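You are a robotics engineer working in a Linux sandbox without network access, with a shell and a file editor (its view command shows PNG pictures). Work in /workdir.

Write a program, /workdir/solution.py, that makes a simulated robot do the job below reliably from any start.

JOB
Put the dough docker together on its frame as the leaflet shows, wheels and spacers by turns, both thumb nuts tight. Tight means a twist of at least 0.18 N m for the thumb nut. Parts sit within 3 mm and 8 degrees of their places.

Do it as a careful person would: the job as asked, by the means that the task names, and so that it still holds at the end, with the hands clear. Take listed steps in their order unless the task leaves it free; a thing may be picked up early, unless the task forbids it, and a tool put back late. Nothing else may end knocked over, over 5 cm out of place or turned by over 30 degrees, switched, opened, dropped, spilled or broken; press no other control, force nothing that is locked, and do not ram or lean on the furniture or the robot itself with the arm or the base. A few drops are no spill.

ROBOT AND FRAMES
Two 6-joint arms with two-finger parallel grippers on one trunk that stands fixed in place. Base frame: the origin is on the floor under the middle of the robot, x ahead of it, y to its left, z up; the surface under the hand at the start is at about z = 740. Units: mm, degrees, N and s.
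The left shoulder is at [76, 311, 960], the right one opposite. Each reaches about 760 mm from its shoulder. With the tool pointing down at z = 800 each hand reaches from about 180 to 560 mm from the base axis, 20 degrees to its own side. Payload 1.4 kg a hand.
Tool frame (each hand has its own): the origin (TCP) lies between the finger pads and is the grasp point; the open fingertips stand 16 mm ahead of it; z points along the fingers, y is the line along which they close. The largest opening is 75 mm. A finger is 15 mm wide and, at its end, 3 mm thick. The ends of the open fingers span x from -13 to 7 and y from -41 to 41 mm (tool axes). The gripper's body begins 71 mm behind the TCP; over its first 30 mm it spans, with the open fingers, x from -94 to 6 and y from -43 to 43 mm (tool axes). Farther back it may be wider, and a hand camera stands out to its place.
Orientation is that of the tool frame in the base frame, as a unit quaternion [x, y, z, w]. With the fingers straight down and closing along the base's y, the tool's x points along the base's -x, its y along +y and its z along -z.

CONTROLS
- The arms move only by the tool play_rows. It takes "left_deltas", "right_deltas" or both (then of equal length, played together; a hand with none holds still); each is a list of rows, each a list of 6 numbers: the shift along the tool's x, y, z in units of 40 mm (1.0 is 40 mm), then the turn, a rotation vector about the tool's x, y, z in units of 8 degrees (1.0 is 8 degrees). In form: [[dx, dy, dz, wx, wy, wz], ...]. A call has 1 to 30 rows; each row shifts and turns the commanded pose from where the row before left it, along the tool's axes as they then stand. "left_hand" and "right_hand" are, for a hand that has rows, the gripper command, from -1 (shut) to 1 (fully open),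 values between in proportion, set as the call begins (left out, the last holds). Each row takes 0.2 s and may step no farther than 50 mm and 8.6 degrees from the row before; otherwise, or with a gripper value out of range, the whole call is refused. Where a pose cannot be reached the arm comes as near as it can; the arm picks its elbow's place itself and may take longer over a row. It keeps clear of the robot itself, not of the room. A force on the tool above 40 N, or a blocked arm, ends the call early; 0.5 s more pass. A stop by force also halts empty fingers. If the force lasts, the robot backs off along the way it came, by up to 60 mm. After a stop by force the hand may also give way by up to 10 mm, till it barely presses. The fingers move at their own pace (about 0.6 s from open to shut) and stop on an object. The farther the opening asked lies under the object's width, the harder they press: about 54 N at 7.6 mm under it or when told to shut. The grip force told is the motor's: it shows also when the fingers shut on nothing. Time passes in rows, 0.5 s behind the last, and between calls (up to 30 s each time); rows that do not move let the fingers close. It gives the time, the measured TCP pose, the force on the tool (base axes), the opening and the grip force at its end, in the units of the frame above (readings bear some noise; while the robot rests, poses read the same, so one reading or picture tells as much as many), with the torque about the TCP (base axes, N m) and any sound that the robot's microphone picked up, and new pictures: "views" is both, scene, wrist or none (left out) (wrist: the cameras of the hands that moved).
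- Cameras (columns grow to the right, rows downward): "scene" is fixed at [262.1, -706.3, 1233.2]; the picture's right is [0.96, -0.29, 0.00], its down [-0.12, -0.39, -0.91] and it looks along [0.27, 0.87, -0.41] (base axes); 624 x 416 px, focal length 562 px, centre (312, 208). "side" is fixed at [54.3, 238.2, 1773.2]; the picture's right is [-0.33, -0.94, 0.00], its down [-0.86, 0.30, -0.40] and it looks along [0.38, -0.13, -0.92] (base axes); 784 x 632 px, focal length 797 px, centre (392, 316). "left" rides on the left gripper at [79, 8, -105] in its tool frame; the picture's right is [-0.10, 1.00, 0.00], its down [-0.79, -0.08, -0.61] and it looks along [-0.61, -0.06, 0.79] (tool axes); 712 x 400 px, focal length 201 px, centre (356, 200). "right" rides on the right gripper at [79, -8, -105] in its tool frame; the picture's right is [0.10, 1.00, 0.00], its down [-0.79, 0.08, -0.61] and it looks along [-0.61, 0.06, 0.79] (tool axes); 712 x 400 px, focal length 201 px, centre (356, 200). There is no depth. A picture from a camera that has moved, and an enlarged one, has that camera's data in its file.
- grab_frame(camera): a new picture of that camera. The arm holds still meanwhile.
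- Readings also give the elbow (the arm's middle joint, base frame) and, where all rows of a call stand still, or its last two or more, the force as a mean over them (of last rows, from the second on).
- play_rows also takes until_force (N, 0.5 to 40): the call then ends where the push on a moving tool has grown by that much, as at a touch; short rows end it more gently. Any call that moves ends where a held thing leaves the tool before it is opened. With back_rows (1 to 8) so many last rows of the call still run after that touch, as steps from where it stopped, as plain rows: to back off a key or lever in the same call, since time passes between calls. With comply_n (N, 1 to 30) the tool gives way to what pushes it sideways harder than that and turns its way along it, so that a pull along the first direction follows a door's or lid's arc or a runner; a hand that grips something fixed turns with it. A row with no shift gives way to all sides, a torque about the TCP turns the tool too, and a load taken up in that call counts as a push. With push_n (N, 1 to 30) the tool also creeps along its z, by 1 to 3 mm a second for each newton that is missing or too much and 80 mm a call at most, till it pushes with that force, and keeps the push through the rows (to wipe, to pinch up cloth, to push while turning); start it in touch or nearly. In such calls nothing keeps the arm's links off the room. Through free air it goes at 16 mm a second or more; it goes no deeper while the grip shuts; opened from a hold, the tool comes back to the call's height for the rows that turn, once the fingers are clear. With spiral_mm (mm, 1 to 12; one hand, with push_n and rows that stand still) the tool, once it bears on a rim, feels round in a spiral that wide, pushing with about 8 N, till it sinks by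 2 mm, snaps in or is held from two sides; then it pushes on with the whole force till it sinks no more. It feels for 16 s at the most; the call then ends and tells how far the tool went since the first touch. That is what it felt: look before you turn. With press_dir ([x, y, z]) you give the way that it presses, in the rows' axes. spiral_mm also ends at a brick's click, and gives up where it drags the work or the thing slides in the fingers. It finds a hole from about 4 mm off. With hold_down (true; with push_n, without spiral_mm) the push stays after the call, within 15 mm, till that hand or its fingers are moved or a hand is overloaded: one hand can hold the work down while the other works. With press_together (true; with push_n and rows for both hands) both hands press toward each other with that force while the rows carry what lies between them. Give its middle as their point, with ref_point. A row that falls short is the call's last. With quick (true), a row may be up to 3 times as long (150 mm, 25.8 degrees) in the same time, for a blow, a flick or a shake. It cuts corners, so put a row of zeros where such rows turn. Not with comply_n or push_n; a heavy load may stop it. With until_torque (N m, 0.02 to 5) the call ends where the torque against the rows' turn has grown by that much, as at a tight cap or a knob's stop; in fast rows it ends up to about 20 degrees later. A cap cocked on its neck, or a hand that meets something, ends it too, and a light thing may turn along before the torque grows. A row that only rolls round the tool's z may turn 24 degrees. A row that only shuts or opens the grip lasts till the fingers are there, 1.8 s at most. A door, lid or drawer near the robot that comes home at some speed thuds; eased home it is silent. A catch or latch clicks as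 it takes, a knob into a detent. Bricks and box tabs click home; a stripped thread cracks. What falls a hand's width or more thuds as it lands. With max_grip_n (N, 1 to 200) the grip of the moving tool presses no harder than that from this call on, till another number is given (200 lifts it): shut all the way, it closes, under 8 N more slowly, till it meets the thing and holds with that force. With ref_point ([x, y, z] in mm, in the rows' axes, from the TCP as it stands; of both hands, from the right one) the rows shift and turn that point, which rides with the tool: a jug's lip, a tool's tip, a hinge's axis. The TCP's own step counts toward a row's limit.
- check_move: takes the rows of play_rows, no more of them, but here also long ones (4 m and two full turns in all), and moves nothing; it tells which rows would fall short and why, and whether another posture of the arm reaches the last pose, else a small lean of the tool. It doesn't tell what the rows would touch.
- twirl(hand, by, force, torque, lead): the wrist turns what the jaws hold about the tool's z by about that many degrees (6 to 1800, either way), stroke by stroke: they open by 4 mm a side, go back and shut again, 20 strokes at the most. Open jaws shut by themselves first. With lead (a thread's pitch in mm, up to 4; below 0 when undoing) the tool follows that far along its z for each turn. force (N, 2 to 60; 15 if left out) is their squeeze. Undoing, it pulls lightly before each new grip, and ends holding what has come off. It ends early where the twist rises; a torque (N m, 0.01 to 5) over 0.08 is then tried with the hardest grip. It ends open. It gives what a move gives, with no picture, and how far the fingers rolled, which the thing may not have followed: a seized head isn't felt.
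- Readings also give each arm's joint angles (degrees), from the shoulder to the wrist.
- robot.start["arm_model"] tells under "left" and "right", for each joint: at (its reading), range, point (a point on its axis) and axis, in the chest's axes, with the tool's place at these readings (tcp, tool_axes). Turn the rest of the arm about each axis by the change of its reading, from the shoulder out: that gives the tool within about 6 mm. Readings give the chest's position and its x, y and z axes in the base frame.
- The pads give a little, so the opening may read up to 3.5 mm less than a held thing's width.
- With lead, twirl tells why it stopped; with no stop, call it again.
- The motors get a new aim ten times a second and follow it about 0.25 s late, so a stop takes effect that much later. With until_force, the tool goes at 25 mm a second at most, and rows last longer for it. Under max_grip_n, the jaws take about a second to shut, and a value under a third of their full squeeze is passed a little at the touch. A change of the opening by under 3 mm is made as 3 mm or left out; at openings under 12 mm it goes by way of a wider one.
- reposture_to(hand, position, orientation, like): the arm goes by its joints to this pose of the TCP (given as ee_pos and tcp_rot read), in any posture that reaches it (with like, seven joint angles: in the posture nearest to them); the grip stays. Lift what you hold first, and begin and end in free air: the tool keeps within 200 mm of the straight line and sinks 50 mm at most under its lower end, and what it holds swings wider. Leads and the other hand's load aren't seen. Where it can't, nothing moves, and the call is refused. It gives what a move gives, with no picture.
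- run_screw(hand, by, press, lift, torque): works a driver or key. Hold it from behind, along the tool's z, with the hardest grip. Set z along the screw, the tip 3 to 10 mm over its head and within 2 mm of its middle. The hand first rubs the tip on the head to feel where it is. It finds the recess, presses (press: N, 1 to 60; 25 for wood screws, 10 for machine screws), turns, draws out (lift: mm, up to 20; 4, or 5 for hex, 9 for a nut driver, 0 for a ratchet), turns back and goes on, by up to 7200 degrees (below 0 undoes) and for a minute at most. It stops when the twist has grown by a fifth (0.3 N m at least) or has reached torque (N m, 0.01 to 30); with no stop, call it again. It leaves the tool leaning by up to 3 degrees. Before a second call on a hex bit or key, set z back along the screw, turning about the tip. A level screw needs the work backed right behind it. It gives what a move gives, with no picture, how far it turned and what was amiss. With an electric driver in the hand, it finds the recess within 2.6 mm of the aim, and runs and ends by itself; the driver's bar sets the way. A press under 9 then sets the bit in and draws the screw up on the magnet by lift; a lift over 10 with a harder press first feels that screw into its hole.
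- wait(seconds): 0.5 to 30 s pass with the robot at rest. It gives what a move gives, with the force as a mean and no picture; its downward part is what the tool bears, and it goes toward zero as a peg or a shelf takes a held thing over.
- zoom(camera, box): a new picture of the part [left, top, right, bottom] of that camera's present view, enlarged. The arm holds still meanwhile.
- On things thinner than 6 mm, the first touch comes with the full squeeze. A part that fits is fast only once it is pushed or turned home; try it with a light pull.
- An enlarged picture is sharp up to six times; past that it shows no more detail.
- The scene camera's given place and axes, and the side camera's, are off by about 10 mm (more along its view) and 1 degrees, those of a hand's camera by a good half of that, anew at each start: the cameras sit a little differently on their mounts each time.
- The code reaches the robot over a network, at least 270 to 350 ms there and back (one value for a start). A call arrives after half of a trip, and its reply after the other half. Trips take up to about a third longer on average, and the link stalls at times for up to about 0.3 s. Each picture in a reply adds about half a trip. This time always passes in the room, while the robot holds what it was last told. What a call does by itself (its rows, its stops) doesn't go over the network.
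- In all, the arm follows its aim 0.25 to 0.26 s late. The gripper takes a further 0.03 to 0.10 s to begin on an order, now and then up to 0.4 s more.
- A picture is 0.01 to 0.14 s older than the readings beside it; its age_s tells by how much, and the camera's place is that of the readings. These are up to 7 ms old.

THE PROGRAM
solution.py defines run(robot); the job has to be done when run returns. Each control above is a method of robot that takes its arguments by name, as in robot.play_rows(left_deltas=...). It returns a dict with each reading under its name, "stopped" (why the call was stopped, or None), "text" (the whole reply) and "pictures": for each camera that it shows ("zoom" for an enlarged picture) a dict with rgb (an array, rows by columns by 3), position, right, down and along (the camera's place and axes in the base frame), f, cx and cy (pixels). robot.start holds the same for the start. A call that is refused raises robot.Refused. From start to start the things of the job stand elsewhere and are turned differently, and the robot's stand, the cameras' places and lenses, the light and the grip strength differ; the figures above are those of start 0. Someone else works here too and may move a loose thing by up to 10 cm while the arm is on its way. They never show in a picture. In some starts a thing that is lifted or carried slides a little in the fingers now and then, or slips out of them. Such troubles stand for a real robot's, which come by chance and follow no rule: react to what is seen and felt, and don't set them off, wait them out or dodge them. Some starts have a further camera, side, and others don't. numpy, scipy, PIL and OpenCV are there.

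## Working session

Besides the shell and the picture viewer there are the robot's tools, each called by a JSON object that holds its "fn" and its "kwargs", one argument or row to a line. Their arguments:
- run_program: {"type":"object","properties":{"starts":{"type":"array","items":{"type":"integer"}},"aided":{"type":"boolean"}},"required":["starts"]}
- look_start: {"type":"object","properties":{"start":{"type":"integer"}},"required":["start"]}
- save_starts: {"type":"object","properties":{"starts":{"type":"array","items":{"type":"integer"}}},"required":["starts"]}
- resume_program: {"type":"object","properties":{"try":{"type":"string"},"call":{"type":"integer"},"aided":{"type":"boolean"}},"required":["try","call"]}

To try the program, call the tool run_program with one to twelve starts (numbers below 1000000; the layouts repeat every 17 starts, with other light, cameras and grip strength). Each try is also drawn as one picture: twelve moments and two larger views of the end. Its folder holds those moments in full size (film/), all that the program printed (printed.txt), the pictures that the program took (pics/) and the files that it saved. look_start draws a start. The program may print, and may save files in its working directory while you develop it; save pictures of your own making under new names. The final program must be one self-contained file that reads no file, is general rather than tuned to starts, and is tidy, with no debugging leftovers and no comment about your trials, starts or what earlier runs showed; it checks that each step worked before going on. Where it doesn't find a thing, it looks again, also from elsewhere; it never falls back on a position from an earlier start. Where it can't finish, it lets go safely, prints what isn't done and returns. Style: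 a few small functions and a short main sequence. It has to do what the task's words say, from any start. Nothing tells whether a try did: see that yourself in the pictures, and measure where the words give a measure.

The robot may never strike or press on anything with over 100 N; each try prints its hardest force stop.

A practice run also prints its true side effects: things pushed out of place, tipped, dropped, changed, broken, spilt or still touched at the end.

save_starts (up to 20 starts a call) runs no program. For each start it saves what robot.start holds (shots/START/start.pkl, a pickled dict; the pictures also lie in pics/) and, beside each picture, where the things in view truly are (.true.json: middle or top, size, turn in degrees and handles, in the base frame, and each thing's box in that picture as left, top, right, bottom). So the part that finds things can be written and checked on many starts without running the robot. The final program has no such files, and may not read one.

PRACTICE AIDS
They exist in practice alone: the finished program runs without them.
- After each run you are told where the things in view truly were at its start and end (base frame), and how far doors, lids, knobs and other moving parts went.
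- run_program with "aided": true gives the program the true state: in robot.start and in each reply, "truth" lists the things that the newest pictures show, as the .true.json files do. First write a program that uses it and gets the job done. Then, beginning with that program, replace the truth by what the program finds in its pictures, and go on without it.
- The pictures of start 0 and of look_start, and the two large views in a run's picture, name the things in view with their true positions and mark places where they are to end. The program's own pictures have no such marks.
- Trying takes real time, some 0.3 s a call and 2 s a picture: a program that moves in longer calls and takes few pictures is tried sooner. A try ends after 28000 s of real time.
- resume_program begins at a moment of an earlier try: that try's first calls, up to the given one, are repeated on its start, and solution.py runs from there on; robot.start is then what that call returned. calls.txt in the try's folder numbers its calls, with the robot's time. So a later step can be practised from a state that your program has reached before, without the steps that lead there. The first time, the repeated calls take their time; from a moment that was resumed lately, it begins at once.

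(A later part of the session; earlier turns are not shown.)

```bash
cd /workdir; wc -l src/*.py; cat src/i_work.py
```

```text
  169 src/a_geo.py
  189 src/b_fit.py
  112 src/c_models.py
  234 src/d_arm.py
   88 src/dev.py
   83 src/e_calib.py
  114 src/f_kinds.py
  218 src/g_see.py
  101 src/h_plan.py
  331 src/i_work.py
   93 src/j_nut.py
 1732 total
# ---------------------------------------------------------------- taking a part and setting it down

class Load:
    """A part between an arm's fingers; making one shuts them on it."""

    def __init__(self, bench, arm, thing, T):
        self.bench, self.arm, self.thing, self.kind = bench, arm, thing, thing.kind
        self.origin, self.held, bench.load = arm.goal, inv(arm.pose) @ T, self
        arm.grip(0, 6, max_grip_n=self.kind.squeeze)

    @property
    def pose(self):
        return self.arm.pose @ self.held

    @property
    def gripped(self):
        return -6 < self.arm.opening - self.kind.width < 2.5

    def tool(self, T):
        return T @ inv(self.held)

    def check(self, doubt=4):
        """Sees how the part lies in the fingers."""
        if not self.gripped:
            raise Trouble(f'the {self.kind.name} is not in the fingers')
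        seen = measure(self.arm, self.kind, self.pose, doubt, self.bench.screens(self.thing))
        self.held = inv(self.arm.pose) @ seen

    def carry(self, T):
        self.arm.travel(self.tool(T), apply(self.held, self.kind.hull))
        self.check(8)

    def release(self):
        self.thing.pose, self.bench.load = self.pose, None
        self.arm.grip(self.kind.opening)


def choose(bench, kind, seat):
    """The plan for the handiest part of a kind, or for shifting the handle if that covers the parts."""
    if not bench.loose(kind):
        bench.survey([kind])
    plans = [plan(bench, thing, seat) for thing in bench.loose(kind)]
    if not any(p.cost < np.inf for p in plans):
        plans = [plan(bench, thing, dict(STEPS)[HANDLE], aside=True) for thing in bench.loose(HANDLE)]
    if not any(p.cost < np.inf for p in plans):
        raise Trouble(f'no {kind.name} was found where a hand can take it')
    return min(plans, key=lambda p: p.cost)


def approach(bench, way):
    """Brings the hand over a part; returns where it sees the part, or None if the plan no longer suits."""
    arm, thing, planned = way.arm, way.thing, way.thing.pose @ way.spin
    bench.use(arm)
    arm.travel(arm.raised(planned @ way.hold, 45), opening=thing.kind.opening)
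    seen = bench.revise(arm, thing)
    turns = norm(twist(inv(planned) @ seen @ thing.kind.spins)[:, 3:], axis=1)
    spin = thing.kind.spins[np.argmin(turns)]
    cost = hand_costs(bench, arm, thing, (thing.pose @ spin @ way.hold)[None])[0]
    DBG('  approach', (seen - planned)[:3, 3], np.degrees(turns.min()), 'cost', cost)
    return seen @ spin if turns.min() < 12 * DEG and cost < way.cost + 1.5 else None


def take(bench, way, seen):
    arm, thing, kind = way.arm, way.thing, way.thing.kind
    arm.move(shifted(seen @ way.hold, 22 * Z), mm=15)
    arm.move(shifted(seen @ way.hold, 12 * Z), mm=5)
    seen = measure(arm, kind, seen, 5, bench.screens(thing))
    arm.move(seen @ way.hold, mm=3)
    arm.settle(1.5, 2)
    DBG('  at hold', arm.miss)
    bench.failed.append(arm.goal)
    load = Load(bench, arm, thing, seen)
    DBG('  width', arm.opening)
    if not load.gripped:
        raise Trouble(f'the fingers missed the {kind.name}')
    arm.move(arm.raised(arm.goal, 35), mm=12)
    load.check(6)
    bench.failed.pop()
    return load


def set_down(bench, load, rest):
    arm, rests = load.arm, rest @ load.kind.spins
    costs = hand_costs(bench, arm, load.thing, load.tool(shifted(rests, 4 * Z)))
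    if costs.min() == np.inf:
        raise Trouble(f'the {load.kind.name} lies badly in the fingers')
    rest = rests[np.argmin(costs)]
    load.carry(shifted(rest, 25 * Z))
    arm.move(load.tool(shifted(rest, -Z)), mm=5, free=False)
    load.release()
    arm.move(arm.raised(arm.goal, 45), mm=12)


def fetch(bench, kind, seat):
    """Gets a part into a hand in such a way that it can be put on the frame."""
    for _ in range(8):
        way = choose(bench, kind, seat)
        DBG('plan', describe(bench, way), 't', way.arm.robot.t)
        if (seen := approach(bench, way)) is not None:
            load = take(bench, way, seen)
            if way.rest is None:
                return load
            set_down(bench, load, way.rest)
    raise Trouble(f'no good hold was had on a {kind.name}')


# ---------------------------------------------------------------- putting a part on the frame

class Station:
    """An arm at a part's seat. Depths are those of the part's mouth below the stud's tip."""

    def __init__(self, bench, arm, thing, seat):
        self.bench, self.arm, self.thing, self.kind, self.seat = bench, arm, thing, thing.kind, seat
        self.frame = bench.nest         # where this arm sees it
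        self.tip = np.r_[seat[:2, 3], STUD_TOP]
        self.full = STUD_TOP - seat[2, 3] - thing.kind.mouth

    def pose(self, depth):
        return self.frame @ shifted(self.seat, (self.full - depth) * Z)

    def landmarks(self, eye):
        """The outline of the frame and of the round parts last put on it, as far as the eye sees them."""
        bench = self.bench
        parts = {thing: inv(bench.nest) @ thing.pose for thing in bench.things
                 if thing.kind in PARTS and not thing.loose}
        marks = sorted((thing for thing in parts if thing.kind in ROUND and thing is not self.thing),
                       key=lambda thing: thing.place[2])[-2:]
        if bench.load:
            parts[self.thing] = inv(self.frame) @ bench.load.pose

        def screens(but=None):
            return [solid.placed(T) for thing, T in parts.items() if thing is not but for solid in thing.kind.solids]

        rows = [clear_of(screens(), frame_outline(eye), eye, (-150, 0))]
        for mark in marks:
            outline = moved(toneless(mark.kind.outline(at(inv(parts[mark]), eye))), parts[mark])
            rows.append(clear_of(screens(mark) + NEST.solids[2:], outline[::2], eye, (-150, 0)))
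        return np.vstack(rows)

    def sight(self, whole=False):
        """Finds the frame, or only its upper part, as the camera now sees it; tells whether it did."""
        height, half, doubt, turn = (50, (45, 75, 65), 12, 0.015) if whole else (90, (10, 35, 25), 3, 0.003)
        picture = self.arm.look(corners(shifted(self.frame, height * Z), half))
        T = inv(picture.pose) @ self.frame
        outline = self.landmarks(inv(T)[:3, 3])
        outline = outline[picture.shows(picture.project(apply(T, outline[:, :3])))]
        seen, share = match(picture, lambda eye: outline, self.frame, doubt, turn)
        SHOW(picture, seen, lambda eye: outline, 'tips')
        if share > 0.55:
            self.frame = seen
        DBG('  sight', share, at(inv(self.bench.nest) @ seen, self.tip) - self.tip, np.degrees(twist(inv(self.bench.nest) @ seen)[3:]), *(('error', self.error) if self.bench.load else ()), 'miss', self.arm.miss, TRUE_ERROR(self))
        return share > 0.55

    def arrive(self):
        if not self.sight(whole=True):
            raise Trouble('the frame is not to be seen in its nest')
        self.sight()

    def find(self, depth, doubt=4):
        """How deep the part sits, once it has been let go at about this depth."""
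        self.sight()
        turn = rot(bearing(self.thing.pose[:3, 0]) * Z) if self.kind in ROUND else (self.bench.nest @ self.seat)[:3, :3]
        guess = self.frame @ inv(self.bench.nest) @ pose(turn)
        guess[:3, 3] = self.pose(depth)[:3, 3]
        seen = measure(self.arm, self.kind, guess, doubt, self.bench.screens(self.thing), self.kind.play)
        seen = inv(self.frame) @ seen
        off = seen[:3, 3] - self.seat[:3, 3]
        DBG('  found', off, np.degrees(np.arccos(abs(seen[2, 2]))))
        if norm(off[:2]) > 4 or abs(self.full - off[2] - depth) > 3 or abs(seen[2, 2]) < np.cos(7 * DEG):
            raise Trouble(f'the {self.kind.name} does not sit on its stud')
        self.thing.pose = self.bench.nest @ shifted(seen, -off * [1, 1, 0])
        return self.full - off[2]

    def sits(self, depth):
        with suppress(Trouble):
            return self.find(depth, 6) > 0
        return False


class Descent(Station):
    """The way of a held part down its stud."""

    def __init__(self, bench, load, seat):
        super().__init__(bench, load.arm, load.thing, seat)
        self.load, arm = load, load.arm
        seats = seat_options(bench, load.kind, seat, 6)[0]
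        gaps = np.arange(1, max(2, self.full - 30), 8)
        tools = load.tool(shifted(seats, gaps[:, None, None] * Z))
        costs = hand_costs(bench, arm, load.thing, tools) + gaps[:, None] / 12
        costs += np.where(arm.room(load.tool(shifted(seats, (self.full + 12) * Z))) > DEG, 0, np.inf)
        if load.kind in ROUND:
            costs += np.square(wrap(bearing(-tools[..., :3, 0]) - arm.azimuth(seats[0, :3, 3])) / (50 * DEG))
        if costs.min() == np.inf:
            raise Trouble(f'the {load.kind.name} lies badly in the fingers')
        g, s = np.unravel_index(np.argmin(costs), costs.shape)
        self.seat, self.last = inv(bench.nest) @ seats[s], self.full - gaps[g]
        self.goal = THREAD if load.kind is NUT else self.full
        DBG('  descent cost', costs.min(), 'gap', gaps[g], 'heading', np.degrees(bearing(-tools[g, s, :3, 0])))

    @property
    def error(self):
        """From the stud's tip to the part's mouth, in the frame's axes."""
        return at(inv(self.frame) @ self.load.pose, self.kind.mouth * self.seat[2, :3]) - self.tip

    @property
    def depth(self):
        return -self.error[2]

    def go(self, depth, aside=np.zeros(3), **options):
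        self.arm.move(self.load.tool(shifted(self.pose(depth), aside)), **options)

    def push(self, depth, aside=np.zeros(3)):
        """Goes on down from where the part truly is."""
        self.arm.move(shifted(self.arm.goal, aside - min(depth - self.depth, 12) * Z), mm=1.5, free=False)

    def look(self):
        self.load.check()
        return self.sight()

    def peck(self):
        """Tries the part on the stud's tip; tells whether it went on."""
        self.push(5.5, -self.error * [0.5, 0.5, 0])
        if abs(self.depth) > 1 and self.depth < 3.5:
            self.push(5)
        DBG('  peck', self.error)
        if self.depth > 1.5 and (self.depth < 4.5 or self.kind is NUT):
            with suppress(Trouble):
                self.look()
        return self.depth > 2

    def enter(self):
        """Lines the part up over the stud, again and again until it goes on."""
        self.load.carry(self.pose(-16))
        self.arrive()
        for _ in range(30):
            self.go(-12, mm=5, free=False)
            self.go(-4, mm=3)
            if self.look() and norm(self.error[:2]) < 1.2 and self.peck():
                return
        raise Trouble(f'the {self.kind.name} would not go on its stud')

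    def ease(self, shoulder, tries):
        """Feels its way over a shoulder of the stud; tells whether it got past."""
        for k in range(tries):
            aside = 0.3 * np.sqrt(k % 12) * rot(2.4 * k * Z) @ X
            if k:
                self.go(shoulder - 6, aside, mm=4, free=False)
                if k % 6 == 1:
                    self.look()
            if self.depth < shoulder - 4:
                self.go(shoulder - 2, aside, mm=2, free=False)
            before = self.error
            self.push(shoulder + 4.5)
            DBG('  lower', shoulder, k, before, self.error, self.arm.reply[self.arm.side + '_ft_force'])
            if self.depth > shoulder + 1.5:
                return True
        return False

    def lower(self):
        """Lets the part down as far as the hand can go."""
        tries = 4 if self.kind in ROUND else 20
        if not all(self.ease(shoulder, tries) for shoulder in (13, 19)[:1 + (self.kind is HANDLE)]):
            return
        for depth in np.linspace(self.depth, self.last, int(2 + abs(self.last - self.depth) / 15))[1:]:
            self.go(depth, mm=4, free=False)
            DBG('  down', depth, self.error, self.arm.reply[self.arm.side + '_ft_force'])
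            if self.depth < depth - 6:
                return

    def let_go(self):
        """Lowers and releases the part, anew if it stays caught on the way; tells whether it is seen at its goal."""
        bench, thing = self.bench, self.thing
        for _ in range(4):
            if self.kind is not NUT:
                with suppress(Trouble):
                    self.lower()
            held = self.depth
            self.load.release()
            thing.pose, thing.loose = bench.nest @ inv(self.frame) @ thing.pose, False
            if self.sits(self.goal):
                return True
            if self.kind is NUT or not self.sits(held):
                break
            DBG('  CAUGHT', held)
            self.load = Load(bench, self.arm, thing, self.frame @ inv(bench.nest) @ thing.pose)
        return False

    def leave(self):
        """One finger is under the handle's grip, so there the hand draws back instead of rising."""
        self.arm.move(shifted(self.arm.goal, -40 * self.arm.goal[:3, 2] if self.kind is HANDLE else 30 * Z), mm=10)


def put_on(bench, kind, seat):
    """Puts a part of this kind in its seat, or a nut on its thread, and returns it."""
    descent = Descent(bench, fetch(bench, kind, seat), seat)
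    descent.enter()
    seated = descent.let_go()
    descent.leave()
    if not seated and not descent.sits(descent.goal):
        bench.things.remove(descent.thing)
        raise Trouble(f'the {kind.name} is not to be seen in its place')
    DBG('SEATED', kind.name, 't', descent.arm.robot.t)
    return descent.thing


def recover(bench):
    """Puts back what the hand holds, forgets where a lost part was, and lifts the hand."""
    arm, load = bench.busy, bench.load
    if load and load.gripped and load.thing.loose:
        with suppress(Trouble):
            arm.travel(shifted(load.origin, 2 * Z), apply(load.held, load.kind.hull))
    if load:
        if not load.gripped and load.thing.loose:
            bench.things.remove(load.thing)
        load.release()
    elif arm.opening < NUT.opening:
        arm.grip(NUT.opening)
    arm.move(arm.raised(arm.goal, 45), mm=12)


def persist(bench, step, *arguments):
    """Tries a step until it works, within reason."""
    for tries_left in reversed(range(7)):
        try:
            return step(bench, *arguments)
        except Trouble as trouble:
            DBG('TROUBLE', trouble)
            with suppress(Trouble):
                recover(bench)
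            if not tries_left:
                raise
```

```bash
cd /workdir; cat src/j_nut.py; cat exp16.py; cat src/dev.py; cat build.sh; cat ed.py
```

```text
# ---------------------------------------------------------------- tightening a nut

STROKE_STEP = 7         # degrees a row
TWIST = 0.3             # N m beyond the joints' friction


class Screwing(Station):
    """A nut is turned down in strokes: fast ones while it is well above the plate, then row by row."""

    def __init__(self, bench, thing, seat):
        sweeps = {arm: self.sweep(bench, arm, thing, seat) for arm in bench.arms}
        arm = max(sweeps, key=lambda arm: len(sweeps[arm]) + 3 * (arm is bench.busy))
        if len(sweeps[arm]) < 6:
            raise Trouble('there is no room to turn the thumb nut')
        super().__init__(bench, arm, thing, seat)
        self.tools, self.idle, self.wary = sweeps[arm], [0.1], False
        self.depth = self.full - (thing.place - at(bench.nest, seat[:3, 3]))[2]

    @staticmethod
    def sweep(bench, arm, thing, seat):
        """The longest clockwise stroke round a seated nut: poses of the tool in the nest's axes."""
        azimuth, best = (arm.azimuth(thing.place) - bearing(bench.nest[:3, 0])) / DEG, []
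        for tilt in (38, 43, 47):
            tools = pinches(seat[:3, 3] - 4.5 * Z, azimuth + STROKE_STEP * np.arange(8, -9, -1), [tilt])
            runs, count = ndimage.label(hand_costs(bench, arm, thing, bench.nest @ tools, 10) < 2.5)
            best = max([best] + [tools[runs == k + 1] for k in range(count)], key=len)
        DBG('  sweep', arm.side, len(best))
        return best

    def path(self, lower=0):
        return self.frame @ shifted(self.tools, (self.full - self.depth - lower) * Z)

    def turn(self, rows, **options):
        """Turns the gripped nut, pressing the frame lightly into its nest; returns the twist beyond friction."""
        ran = self.arm.play(self.path(2)[rows], free=False, **options)
        DBG('   turned', rows[-1], self.arm.opening, self.arm.miss, self.arm.reply[self.arm.side + '_wrist_torque'], self.arm.reply[self.arm.side + '_ft_force'])
        if self.arm.opening < NUT.width - 6:
            raise Trouble('the fingers slipped off the thumb nut')
        self.idle.append(self.arm.reply[self.arm.side + '_wrist_torque'][2])
        twist = self.idle[-1] - min(np.median(self.idle[:-1]), 0.25)
        self.wary |= not ran or twist > TWIST / 3
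        PROBE(self, twist)
        return twist

    def creep(self):
        """A stroke row by row, with a new grip before slipping fingers can roll off; tells whether it ended tight."""
        strained = 0
        for row in range(1, len(self.tools)):
            twist = self.turn([row])
            if twist > 0.55:
                return True
            strained += twist > TWIST / 3
            if strained == 2:
                strained = 0
                self.arm.grip(NUT.opening)
                self.arm.grip(0, 5)
        return False

    def stroke(self):
        """Grips the nut and turns it; unless it is tight then, opens and goes back."""
        arm, count = self.arm, len(self.tools)
        arm.grip(0, 5, max_grip_n=50)
        fast, self.wary = not self.wary and self.depth < self.full - 2.7, False
        if fast:
            self.turn(range(count), until_torque=0.25)
        elif self.creep():
            return True
        row = np.argmin(norm(twist(inv(self.path()) @ arm.pose)[:, 3:], axis=1))
        self.depth += PITCH * STROKE_STEP * row / 360
        arm.play([arm.goal] * 2 + list(self.path()[row::-1]), opening=NUT.opening + 2)
        return False


def tighten(bench, thing, seat):
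    work = Screwing(bench, thing, seat)
    arm = work.arm
    bench.use(arm)
    arm.travel(work.path(-25)[0], opening=NUT.opening + 2)
    work.arrive()
    arm.move(work.path()[0], mm=5)
    for count in range(700 // len(work.tools)):
        if count % 4 == 0:
            arm.settle(1.5, 1)
            work.depth = max(work.find(work.depth), THREAD)
            DBG('  stroke', count, 'depth', work.depth)
        if work.stroke():
            arm.grip(NUT.opening + 2)
            depth = work.find(work.depth)
            DBG('TIGHT', count, work.depth, depth, 't', arm.robot.t)
            return arm.move(arm.raised(arm.goal, 35), mm=10)
    raise Trouble('the thumb nut would not go tight')


def run(robot):
    import os
    robot=Spy(robot);DBG(os.getcwd())
    try:n=int(os.getcwd().split('start')[-1].split('/')[0])
    except ValueError:n=int(abs(robot.start['left_ee_pos'][0])*10)
    steps=STEPS[9:] if n==6 else STEPS if n%2 else STEPS[:9]+STEPS[:8:-1]
    arms=[Arm(robot,h) for h in('left','right')]
    for a in arms:park(a)
    nest=find_nest(arms);nest=calibrate(arms,nest);DBG('nest',nest[:3,3],robot.t)
    bench=Bench(arms,nest);bench.survey([LEAFLET,BOARD]+PARTS)
    CHECKPOINT(bench,'survey')
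    try:
        for k,(kind,seat) in enumerate(steps):
            thing=persist(bench,put_on,kind,seat)
            if kind is NUT:
                CHECKPOINT(bench,f'latched{k}')
                persist(bench,tighten,thing,seat)
            CHECKPOINT(bench,f'step{k}')
    except Trouble as t:print('gave up',k,t)
    for a in arms:park(a)
    print(robot.t,time.process_time())
import pickle,time
from PIL import Image
np.set_printoptions(precision=2,suppress=True,linewidth=200)
def DBG(*a):
    with open('log.txt','a') as f: print(*[('%.2f'%x if isinstance(x,(float,np.floating)) else x) for x in a],file=f)
def truth(robot,word,reply=None):
    return [t for t in (reply or robot.start)['truth'] if word in t['name']]
def fixed_zoom(robot,cam,c,half,name=None):
    p=Picture(robot.start['pictures'][cam]);u=p.project(apply(inv(p.read_pose),corners(pose(p=c),half)))
    size=p.size*np.clip((np.ptp(u,axis=0)/p.size).max(),1/6,1);k=np.clip((u.min(0)+u.max(0)-size)/2,0,p.size-size)
    r=robot.zoom(camera=cam,box=np.r_[k,k+size].tolist())
    if name:Image.fromarray(r['pictures']['zoom']['rgb']).save(name+'.png')
    return r
def draw(pic,T,model,scale=1,im=None,col=(255,0,255)):
    if im is None: im=cv2.resize(pic.rgb.astype(np.uint8),None,fx=scale,fy=scale,interpolation=cv2.INTER_CUBIC)
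    u,n=contour(pic,T,model(inv(T)[:3,3]))
    for p in u[pic.shows(u)]:cv2.circle(im,tuple(np.round(((p+.5)*scale-.5)*16).astype(int)),10,col,-1,cv2.LINE_AA,4)
    return im
def save(pic,name): Image.fromarray(pic if isinstance(pic,np.ndarray) else pic.rgb.astype(np.uint8)).save(name+'.png')
def keep(pic): 
    d=dict(pic.__dict__);d['rgb']=pic.rgb.astype(np.uint8);return d
def revive(d):
    p=Picture.__new__(Picture);p.__dict__.update(d);p.rgb=d['rgb'].astype(np.float32);p.__dict__.setdefault('free',np.pad(np.ones(p.size[::-1]-8,np.uint8),4));return p
def dump_state(arms,nest,name='state.pkl'):
    pickle.dump(dict(nest=nest,arms={a.side:{k:(keep(v) if k=='lens' else v) for k,v in a.__dict__.items() if k not in('robot','reply')} for a in arms}),open(name,'wb'))


class Spy:
    """counts calls, keeps the last truth"""
    def __init__(s,r,n=0): s.r=r;s.start=r.start;s.Refused=r.Refused;s.last=r.start;s.n=n;s.t=0
    def __getattr__(s,k):
        def f(**kw):
            x=getattr(s.r,k)(**kw);s.n+=1;s.t=x.get('time',s.t)
            if x.get('truth'):s.last=x
            if x.get('stopped'):DBG('  STOPPED',k,x['stopped'])
            for l in x['text'].split('\n'):
                if 'sound' in l.lower() or 'heard' in l.lower() or 'out of reach' in l:DBG('  SOUND',l)
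            return x
        return f
def CHECKPOINT(bench,name):
    r=bench.arms[0].robot
    d=dict(n=r.n,nest=bench.nest,busy=bench.busy and bench.busy.side,things=[(t.kind.name,t.pose,t.loose) for t in bench.things],
           arms={a.side:{k:(keep(v) if k=='lens' else v) for k,v in a.__dict__.items() if k not in('robot','reply')} for a in bench.arms})
    pickle.dump(d,open(f'cp_{name}.pkl','wb'));DBG('CHECKPOINT',name,'call',r.n,'time',r.t)
def RESTORE(path,robot=None):
    d=pickle.load(open(path,'rb'));arms=[];robot=robot and Spy(robot,d['n'])
    for side,v in d['arms'].items():
        a=Arm.__new__(Arm);a.__dict__.update(v);a.lens=revive(a.lens);a.robot=robot;arms.append(a)
        if a.aim.shape==(6,):
            A,B=a.forward(a.aim),a.forward(a.aim-a.sag);a.aim=A;a.sag=np.r_[(A-B)[:3,3],rotvec(A[:3,:3]@B[:3,:3].T)]
        a.limits[0,2]=2*DEG
        if robot and side+'_ee_pos' in robot.start:a.take(robot.start)
    b=Bench(arms,d['nest']);K={k.name:k for k in [NEST,BOARD,LEAFLET]+PARTS}
    b.things=[Thing(K[n],T,l) for n,T,l in d['things']];b.busy=next((a for a in arms if a.side==d['busy']),None)
    return b
def SHOW(picture,T,outline,name):
    SHOW.n=getattr(SHOW,'n',0)+1
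    im=draw(picture,inv(picture.pose)@T,outline) if T is not None else picture.rgb.astype(np.uint8)
    Image.fromarray(im[::-1,::-1].copy()).save(f'v{SHOW.n:03d}_{name.strip()}.jpg',quality=88)


def describe(b,p):
    if not np.isfinite(p.cost):return '%s@%d,%d INF'%(p.thing.kind.name[:2],*p.thing.place[:2])
    G=p.thing.pose@p.spin@p.hold
    return '%s@%d,%d %s c%.1f t%d h%d%s'%(p.thing.kind.name[:2],*p.thing.place[:2],p.arm.side[0],p.cost,np.degrees(np.arcsin(-G[2,0])),np.degrees(wrap(bearing(np.cross(G[:3,1],Z))-p.arm.azimuth(G[:3,3]))),'' if p.rest is None else ' ->%d,%d y%d T%d'%(*p.rest[:2,3],np.degrees(bearing(p.rest[:3,0])),np.degrees(np.arccos(p.rest[2,2]))))
def TRUE_ERROR(d):
    try:
        r=d.arm.robot;word=d.kind.name.split()[-1];p=(d.bench.load or d.thing).pose[:3,3]
        n=min(truth(r,word,r.last),key=lambda t:norm(np.array(t['centre'])-p));f=truth(r,'frame',r.last)[0]
        return 'true',(np.array(n['centre'])-np.array(f['centre'])).tolist(),'tilts',n['tilt'],f['tilt'],'yaws',n['yaw'],f['yaw']
    except Exception as x:return ''


def JOINTLOG(arm,aims=None,free=None):
    import sys
    if aims is not None:
        f=sys._getframe(2);names=[]
        while f and len(names)<4:names.append(f.f_code.co_name);f=f.f_back
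        JOINTLOG.row=dict(side=arm.side,aims=np.array(aims),free=free,target=arm.target.copy(),sag=arm.sag.copy(),lead=arm.lead.copy(),before=arm.angles(arm.read_pose),who=names)
    else:
        with open('joints.pkl','ab') as f:pickle.dump(dict(JOINTLOG.row,read=arm.angles(arm.read_pose),miss=arm.miss,ft=arm.reply[arm.side+'_ft_force'],tq=arm.reply[arm.side+'_wrist_torque'],n=getattr(arm.robot,'n',0)),f)




def PROBE(w,twist):
    if twist>.09 and 'truth' in w.arm.robot.start:
        w.arm.look(corners(pose(p=w.thing.place),(30,30,20)));DBG('    probe',twist,w.depth,TRUE_ERROR(w))
#!/bin/bash
# usage: build.sh extra.py...
cat src/[a-c]_*.py src/dev.py src/[d-y]_*.py "$@" > solution.py; python3 -m py_compile solution.py
def sub(f,a,b):
    f='src/'+f+'.py';s=open(f).read();assert s.count(a)==1,(f,s.count(a),a);open(f,'w').write(s.replace(a,b))
def cut(f,a,b,new):
    f='src/'+f+'.py';s=open(f).read();i=s.index(a);j=s.index(b,i+1) if b else len(s);open(f,'w').write(s[:i]+new+s[j:])
```

```bash
cd /workdir; cat src/a_geo.py src/b_fit.py
```

```text
"""Puts the dough docker together: wheels and spacers by turns, handle, side plate, two thumb nuts.

Everything is measured with the hand cameras. Outline models of the parts are fitted to the
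pictures, and views of the frame's wooden nest calibrate each arm's joint offsets.
Units are mm and radians; a pose is a 4 x 4 matrix, and most helpers also take stacks of them.
"""
from contextlib import suppress
from dataclasses import dataclass
from functools import cache

import cv2
import numpy as np
from numpy.linalg import norm
from scipy import ndimage
from scipy.optimize import least_squares
from scipy.spatial.transform import Rotation

DEG = np.pi / 180
X, Y, Z = np.eye(3)
TABLE = 740.0
NEST_HEIGHT = 19.0
ROD_Y, POST_Y, STUD_TOP = 26.0, -26.0, 107.5    # in the nest's axes, from the middle of its top
THREAD, PITCH = 5.0, 1.25       # how far below a stud's tip its thread takes a nut, and the thread's pitch


class Trouble(Exception):
    """A step did not work; it may be tried again."""


# ---------------------------------------------------------------- poses

def rot(v):
    v = np.asarray(v, float)
    return Rotation.from_rotvec(v.reshape(-1, 3)).as_matrix().reshape(v.shape + (3,))


def rotvec(R):
    return Rotation.from_matrix(R.reshape(-1, 3, 3)).as_rotvec().reshape(R.shape[:-1])


def pose(R=np.eye(3), p=(0, 0, 0)):
    R, p = np.asarray(R, float), np.asarray(p, float)
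    T = np.zeros(np.broadcast_shapes(R.shape[:-2], p.shape[:-1]) + (4, 4))
    T[..., :3, :3], T[..., :3, 3], T[..., 3, 3] = R, p, 1
    return T


def inv(T):
    return np.linalg.inv(T)


def apply(T, points):
    """Points (n x 3) as seen from outside the pose T."""
    return np.asarray(points, float) @ np.swapaxes(T[..., :3, :3], -1, -2) + T[..., None, :3, 3]


def at(T, point):
    return T[..., :3, :3] @ np.asarray(point, float) + T[..., :3, 3]


def corners(T, half):
    return apply(T, (np.array(list(np.ndindex(2, 2, 2))) * 2 - 1) * np.asarray(half, float))


def skin(eight, step):
    """Points at most a step apart on the surface of a block with these eight corners."""
    points = np.reshape(eight, (2, 2, 2, 3))
    for axis in range(3):
        a, b = np.moveaxis(points, axis, 0)
        points = np.linspace(a, b, int(2 + norm(b - a, axis=-1).max() / step), axis=axis)
    outer = np.pad(np.zeros(np.array(points.shape[:3]) - 2, bool), 1, constant_values=True)
    return points[outer]


def spins(n, axis=Z):
    return pose(rot(np.outer(np.arange(n) * 2 * np.pi / n, axis)))


def shifted(T, by):
    return pose(p=by) @ T


def turned(T, v, about):
    R = rot(v)
    return pose(R, about - R @ about) @ T


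def twist(T):
    return np.concatenate([T[..., :3, 3], rotvec(T[..., :3, :3])], -1)


def untwist(x):
    return pose(rot(x[..., 3:]), x[..., :3])


def unit(v):
    return v / (norm(v, axis=-1, keepdims=True) + 1e-12)


def bearing(v):
    return np.arctan2(v[..., 1], v[..., 0])


def wrap(angle, period=2 * np.pi):
    return (angle + period / 2) % period - period / 2


def angle_about(axis, a, b):
    """The turn about an axis that takes direction a towards direction b."""
    return np.arctan2(np.cross(a, b) @ axis, (a * b).sum(-1) - (a @ axis) * (b @ axis))


def turn_onto(a, b):
    """Rotation vector of the shortest turn from direction a to direction b."""
    axis = np.cross(a, b)
    return unit(axis) * np.arctan2(norm(axis), a @ b)


def pointing(p, heading, tilt):
    """The tool at p, leaning from straight down towards the heading, its fingers closing level."""
    R = rot(np.multiply.outer(heading, Z)) @ rot(np.multiply.outer(tilt, -Y)) @ np.diag([-1.0, 1, -1])
    return pose(R, p)


def between(A, B, mm, deg):
    """Poses on the straight way from A (left out) to B, in steps of at most that size."""
    v, d = rotvec(A[:3, :3].T @ B[:3, :3]), B[:3, 3] - A[:3, 3]
    n = int(max(1, np.ceil(norm(d) / mm), np.ceil(norm(v) / DEG / deg)))
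    s = np.arange(1, n + 1)[:, None] / n
    return pose(A[:3, :3] @ rot(v * s), A[:3, 3] + d * s)


class Solid:
    """A box, or an upright cylinder if only its radius and half height are given."""

    def __init__(self, half, T=np.eye(4)):
        self.half, self.pose = np.array(half, float), T

    def placed(self, T):
        return Solid(self.half, T @ self.pose)

    def points(self):
        """Points on its surface."""
        if len(self.half) == 3:
            return skin(corners(self.pose, self.half), max(6, self.half.max() / 6))
        radius, half = self.half
        upright = np.outer(np.linspace(-half, half, int(3 + half / 5)), Z) + radius * X
        return apply(self.pose @ spins(12), upright).reshape(-1, 3)

    def distance(self, points):
        local = abs((points - self.pose[:3, 3]) @ self.pose[:3, :3])
        if len(self.half) == 2:
            local = np.stack([np.hypot(local[..., 0], local[..., 1]), local[..., 2]], -1)
        beyond = local - self.half
        return norm(np.maximum(beyond, 0), axis=-1) + np.minimum(beyond.max(-1), 0)


def block(middle, half):
    return Solid(half, pose(p=middle))


def clearance(solids, clouds, margins=0):
    """For each cloud of points, how far it stays from the solids, less its points' margins."""
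    least = np.full(clouds.shape[:-2], np.inf)
    for solid in solids:
        least = np.minimum(least, (solid.distance(clouds) - margins).min(-1))
    return least


# ---------------------------------------------------------------- fitting outlines to pictures

# Weights on the logarithm of red, green and blue that are larger inside a thing than beside it.
WOOD, STEEL, GREEN = (1, 0, -1), (-1, 0, 1), (-0.6, 1, -0.4)
LIGHT, DARK, ANY = (0.33, 0.33, 0.33), (-0.33, -0.33, -0.33), (0, 0, 0)


class Picture:
    def __init__(self, shot):
        self.rgb = shot['rgb'][..., :3].astype(np.float32)
        self.f, self.centre = shot['f'], np.array([shot['cx'], shot['cy']]) - 0.5
        self.size = np.array(self.rgb.shape[1::-1])
        self.free = np.pad(np.ones(self.size[::-1] - 8, np.uint8), 4)
        axes = np.array([shot['right'], shot['down'], shot['along']]).T
        self.read_pose = pose(Rotation.from_matrix(axes).as_matrix(), shot['position'])

    def project(self, points):
        return self.f * points[..., :2] / np.maximum(points[..., 2:], 1) + self.centre

    def hide(self, points):
        """Leaves out what is covered by a block with these corners."""
        hull = cv2.convexHull(self.project(points).round().astype(np.int32))
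        cv2.fillConvexPoly(self.free, hull, 0)
        cv2.polylines(self.free, [hull], True, 0, int(3 + self.f / 100))

    def shows(self, pixels):
        pixels = np.clip(pixels, 0, self.size - 1).astype(int)
        return self.free[pixels[..., 1], pixels[..., 0]] > 0

    def sample(self, pixels):
        grid = pixels.reshape(len(pixels), -1, 2).astype(np.float32)
        colours = cv2.remap(self.rgb, grid, None, cv2.INTER_LINEAR, borderMode=cv2.BORDER_REPLICATE)
        return colours.reshape(pixels.shape[:-1] + (3,))


# An outline has a row for each sample: its place, its direction, the way outwards and the tone inside.

def line(a, b, out, tone, step=3.0):
    a, b = np.array(a, float), np.array(b, float)
    n = max(2, int(norm(b - a) / step))
    places = a + np.outer((np.arange(n) + 0.5) / n, b - a)
    return np.c_[places, np.tile(np.r_[unit(b - a), out, tone], (n, 1))]


def circle(centre, radius, tone, n=48):
    """A level circle, or with a radius for each of the n samples any closed curve round the centre."""
    angle = np.arange(n) * 2 * np.pi / n
    out = np.c_[np.cos(angle), np.sin(angle), 0 * angle]
    places = centre + np.reshape(radius, (-1, 1)) * out
    along = unit(np.roll(places, -1, 0) - np.roll(places, 1, 0))
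    return np.c_[places, along, np.cross(along, Z), np.tile(tone, (n, 1))]


def drum(radius, half, eye, tone, n=48, bevel=0.0):
    """The rims of an upright cylinder: its silhouette, and the near edge of the face that shows."""
    rows = []
    for s in (-1, 1):
        rim, lip = circle(s * (half - bevel) * Z, radius, tone, n), circle(s * half * Z, radius - bevel, tone, n)
        rim[:, 8] = lip[:, 8] = s
        view, face = eye - rim[:, :3], s * eye[2] > half
        side, slope = (view[:, :2] * rim[:, 6:8]).sum(1) > 0, (view * rim[:, 6:9]).sum(1) > 0
        rows += [rim[side != slope], lip[slope != face], toneless(lip[slope & face & (side | (bevel > 0))])]
    return np.vstack(rows)


def toneless(outline):
    return np.c_[outline[:, :9], 0 * outline[:, 9:]]


def rounded(outline, radius, eye):
    """The silhouette of a body that lies this much outside the one outlined, with round edges."""
    normal = unit(np.cross(outline[:, 3:6], outline[:, :3] - eye))
    normal *= np.sign((normal * outline[:, 6:9]).sum(1, keepdims=True))
    return np.c_[outline[:, :3] + radius * normal, outline[:, 3:6], normal, outline[:, 9:]]


def moved(outline, T):
    return np.c_[apply(T, outline[:, :3]), outline[:, 3:6] @ T[:3, :3].T, outline[:, 6:9] @ T[:3, :3].T, outline[:, 9:]]


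def clear_of(solids, outline, eye, span=(-90, 70)):
    """The samples whose lines of sight meet no solid within this span in front of them and behind them."""
    rays = outline[:, None, :3] + unit(outline[:, None, :3] - eye) * np.arange(*span, 3.0)[:, None]
    return outline[clearance(solids, rays) > 0]


def flanks(a, b, radii, eye, tone, step=3.0):
    """The two silhouette lines of a cylinder or slim cone from a to b."""
    a, b = np.array(a, float), np.array(b, float)
    ra, rb = np.broadcast_to(radii, 2)
    axis = unit(b - a)
    along = (eye - a) @ axis
    view = eye - a - along * axis
    cos = np.clip((ra + (rb - ra) * along / norm(b - a)) / norm(view), -1, 1)
    outs = [cos * unit(view) + s * np.sqrt(1 - cos ** 2) * np.cross(axis, unit(view)) for s in (-1, 1)]
    return np.vstack([line(a + ra * o, b + rb * o, o, tone, step) for o in outs])


def box(low, high, eye, tone, inner=None, step=3.0):
    """The silhouette of a box and, with a tone for them, the edges between its visible faces."""
    ends = np.array([low, high], float)
    seen = np.array([eye < ends[0], eye > ends[1]])
    rows = [np.zeros((0, 12))]
    for k, a, b in np.ndindex(3, 2, 2):
        i, j = (k + 1) % 3, (k + 2) % 3
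        faces = int(seen[a, i]) + int(seen[b, j])
        if faces == 1 or (faces == 2 and inner is not None):
            edge, out = ends.copy(), np.zeros(3)
            edge[:, i], edge[:, j], out[i], out[j] = ends[a, i], ends[b, j], 2 * a - 1, 2 * b - 1
            rows.append(line(*edge, out, tone if faces == 1 else inner, step))
    return np.vstack(rows)


def contour(picture, T, outline):
    """Pixels and outward normals of an outline whose pose in the camera is T."""
    points = apply(T, outline[:, :3])
    pixels = picture.project(points)
    along = picture.project(points + 0.1 * outline[:, 3:6] @ T[:3, :3].T) - pixels
    out = picture.project(points + 0.1 * outline[:, 6:9] @ T[:3, :3].T) - pixels
    normals = unit(np.c_[along[:, 1], -along[:, 0]])
    return pixels, normals * np.where((normals * out).sum(1) < 0, -1, 1)[:, None]


def find_edges(picture, pixels, normals, tones, reach):
    """For each sample, how far along its normal the best edge of the right tone lies, and its weight."""
    k = np.arange(-reach - 3, reach + 4.0)
    base = pixels[:, None] + k[:, None] * normals[:, None]
    across = np.c_[-normals[:, 1], normals[:, 0]][:, None]
    profile = sum(picture.sample(base + a * across) for a in (-1, 0, 1)) / 3
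    slope = norm(profile[:, 2:] - profile[:, :-2], axis=2)[:, 1:-1]
    tone = (np.log(profile + 8) * tones[:, None]).sum(2)
    drop = (tone[:, :-6] + tone[:, 1:-5] - tone[:, 6:] - tone[:, 5:-1]) / 2
    right_tone = np.where(tones.any(1)[:, None], np.clip(drop / 0.25, 0, 1), 1)
    middle = slope[:, 1:-1]
    strength = middle / (middle + 12) * right_tone * (middle >= slope[:, :-2]) * (middle >= slope[:, 2:])
    best = np.argmax(strength * np.exp(-0.5 * (k[3:-3] / (0.9 * reach)) ** 2), 1)
    rows = np.arange(len(pixels))
    a, b, c = (slope[rows, best + i] for i in range(3))
    offset = k[3:-3][best] + np.clip(0.5 * (a - c) / np.minimum(a - 2 * b + c, -1e-3), -0.5, 0.5)
    return offset, np.clip((strength[rows, best] - 0.2) / 0.4, 0, 1)


def fit(model, picture, T, sigma, reaches=(16, 11, 7, 5, 3, 3)):
    """Refines the pose T of a model in the camera; sigma tells how far it may be off, in its own axes.

    Returns the pose, the share of the outline that was found, and the pose's information matrix.
    """
    start, prior = T, np.diag(1 / np.square(sigma))
    for reach in reaches:
        outline = model(inv(T)[:3, 3])
        pixels, normals = contour(picture, T, outline)
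        seen = picture.shows(pixels)
        if seen.sum() < 12:
            return start, 0.0, prior
        outline, pixels, normals = outline[seen], pixels[seen], normals[seen]
        offset, found = find_edges(picture, pixels, normals, outline[:, 9:], reach)
        edges = pixels + offset[:, None] * normals
        for step in range(5):
            points = apply(T, outline[:, :3])
            miss = ((edges - picture.project(points)) * normals).sum(1)
            pull = np.c_[normals, -(normals * points[:, :2]).sum(1) / points[:, 2]]
            pull = pull * picture.f / points[:, 2:] @ T[:3, :3]
            jacobian = np.c_[pull, np.cross(outline[:, :3], pull)]
            scale = max(0.7, 0.5 * reach * 0.7 ** step) if reach > 3 else 0.7
            weight = found / (1 + (miss / scale) ** 2) ** 2 / (2 * scale) ** 2
            information = jacobian.T @ (jacobian * weight[:, None]) + prior
            T = T @ untwist(np.linalg.solve(
                information, jacobian.T @ (weight * miss) + prior @ twist(inv(T) @ start)))
    return T, np.sum((found > 0.3) & (abs(miss) < 1.5)) / max(seen.sum(), 0.5 * len(seen)), information


def slide(model, picture, T, reach):
    """Swings a pose about the camera, by up to reach pixels, to where the model's tones match best."""
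    outline = model(inv(T)[:3, 3])
    outline = outline[::1 + len(outline) // 200]
    pixels, normals = contour(picture, T, outline)
    step = max(1.0, reach / 20)
    k = np.arange(-reach, reach + 1, step)
    shifts = np.stack(np.meshgrid(k, k), -1).reshape(-1, 2)
    places, gap = pixels[:, None] + shifts, max(3, 1.5 * step) * normals[:, None]
    contrast = np.log(picture.sample(places - gap) + 8) - np.log(picture.sample(places + gap) + 8)
    tones = outline[:, None, 9:]
    match = np.where(tones.any(2), (contrast * tones).sum(2), abs(contrast).mean(2))
    match = np.clip(match / 0.3, -1, 1) * picture.shows(places)
    middle = np.clip(pixels, 0, picture.size).mean(0) - picture.centre
    best = middle + shifts[np.argmax(match.mean(0))]
    return pose(rot(turn_onto(np.r_[middle, picture.f], np.r_[best, picture.f]))) @ T
```

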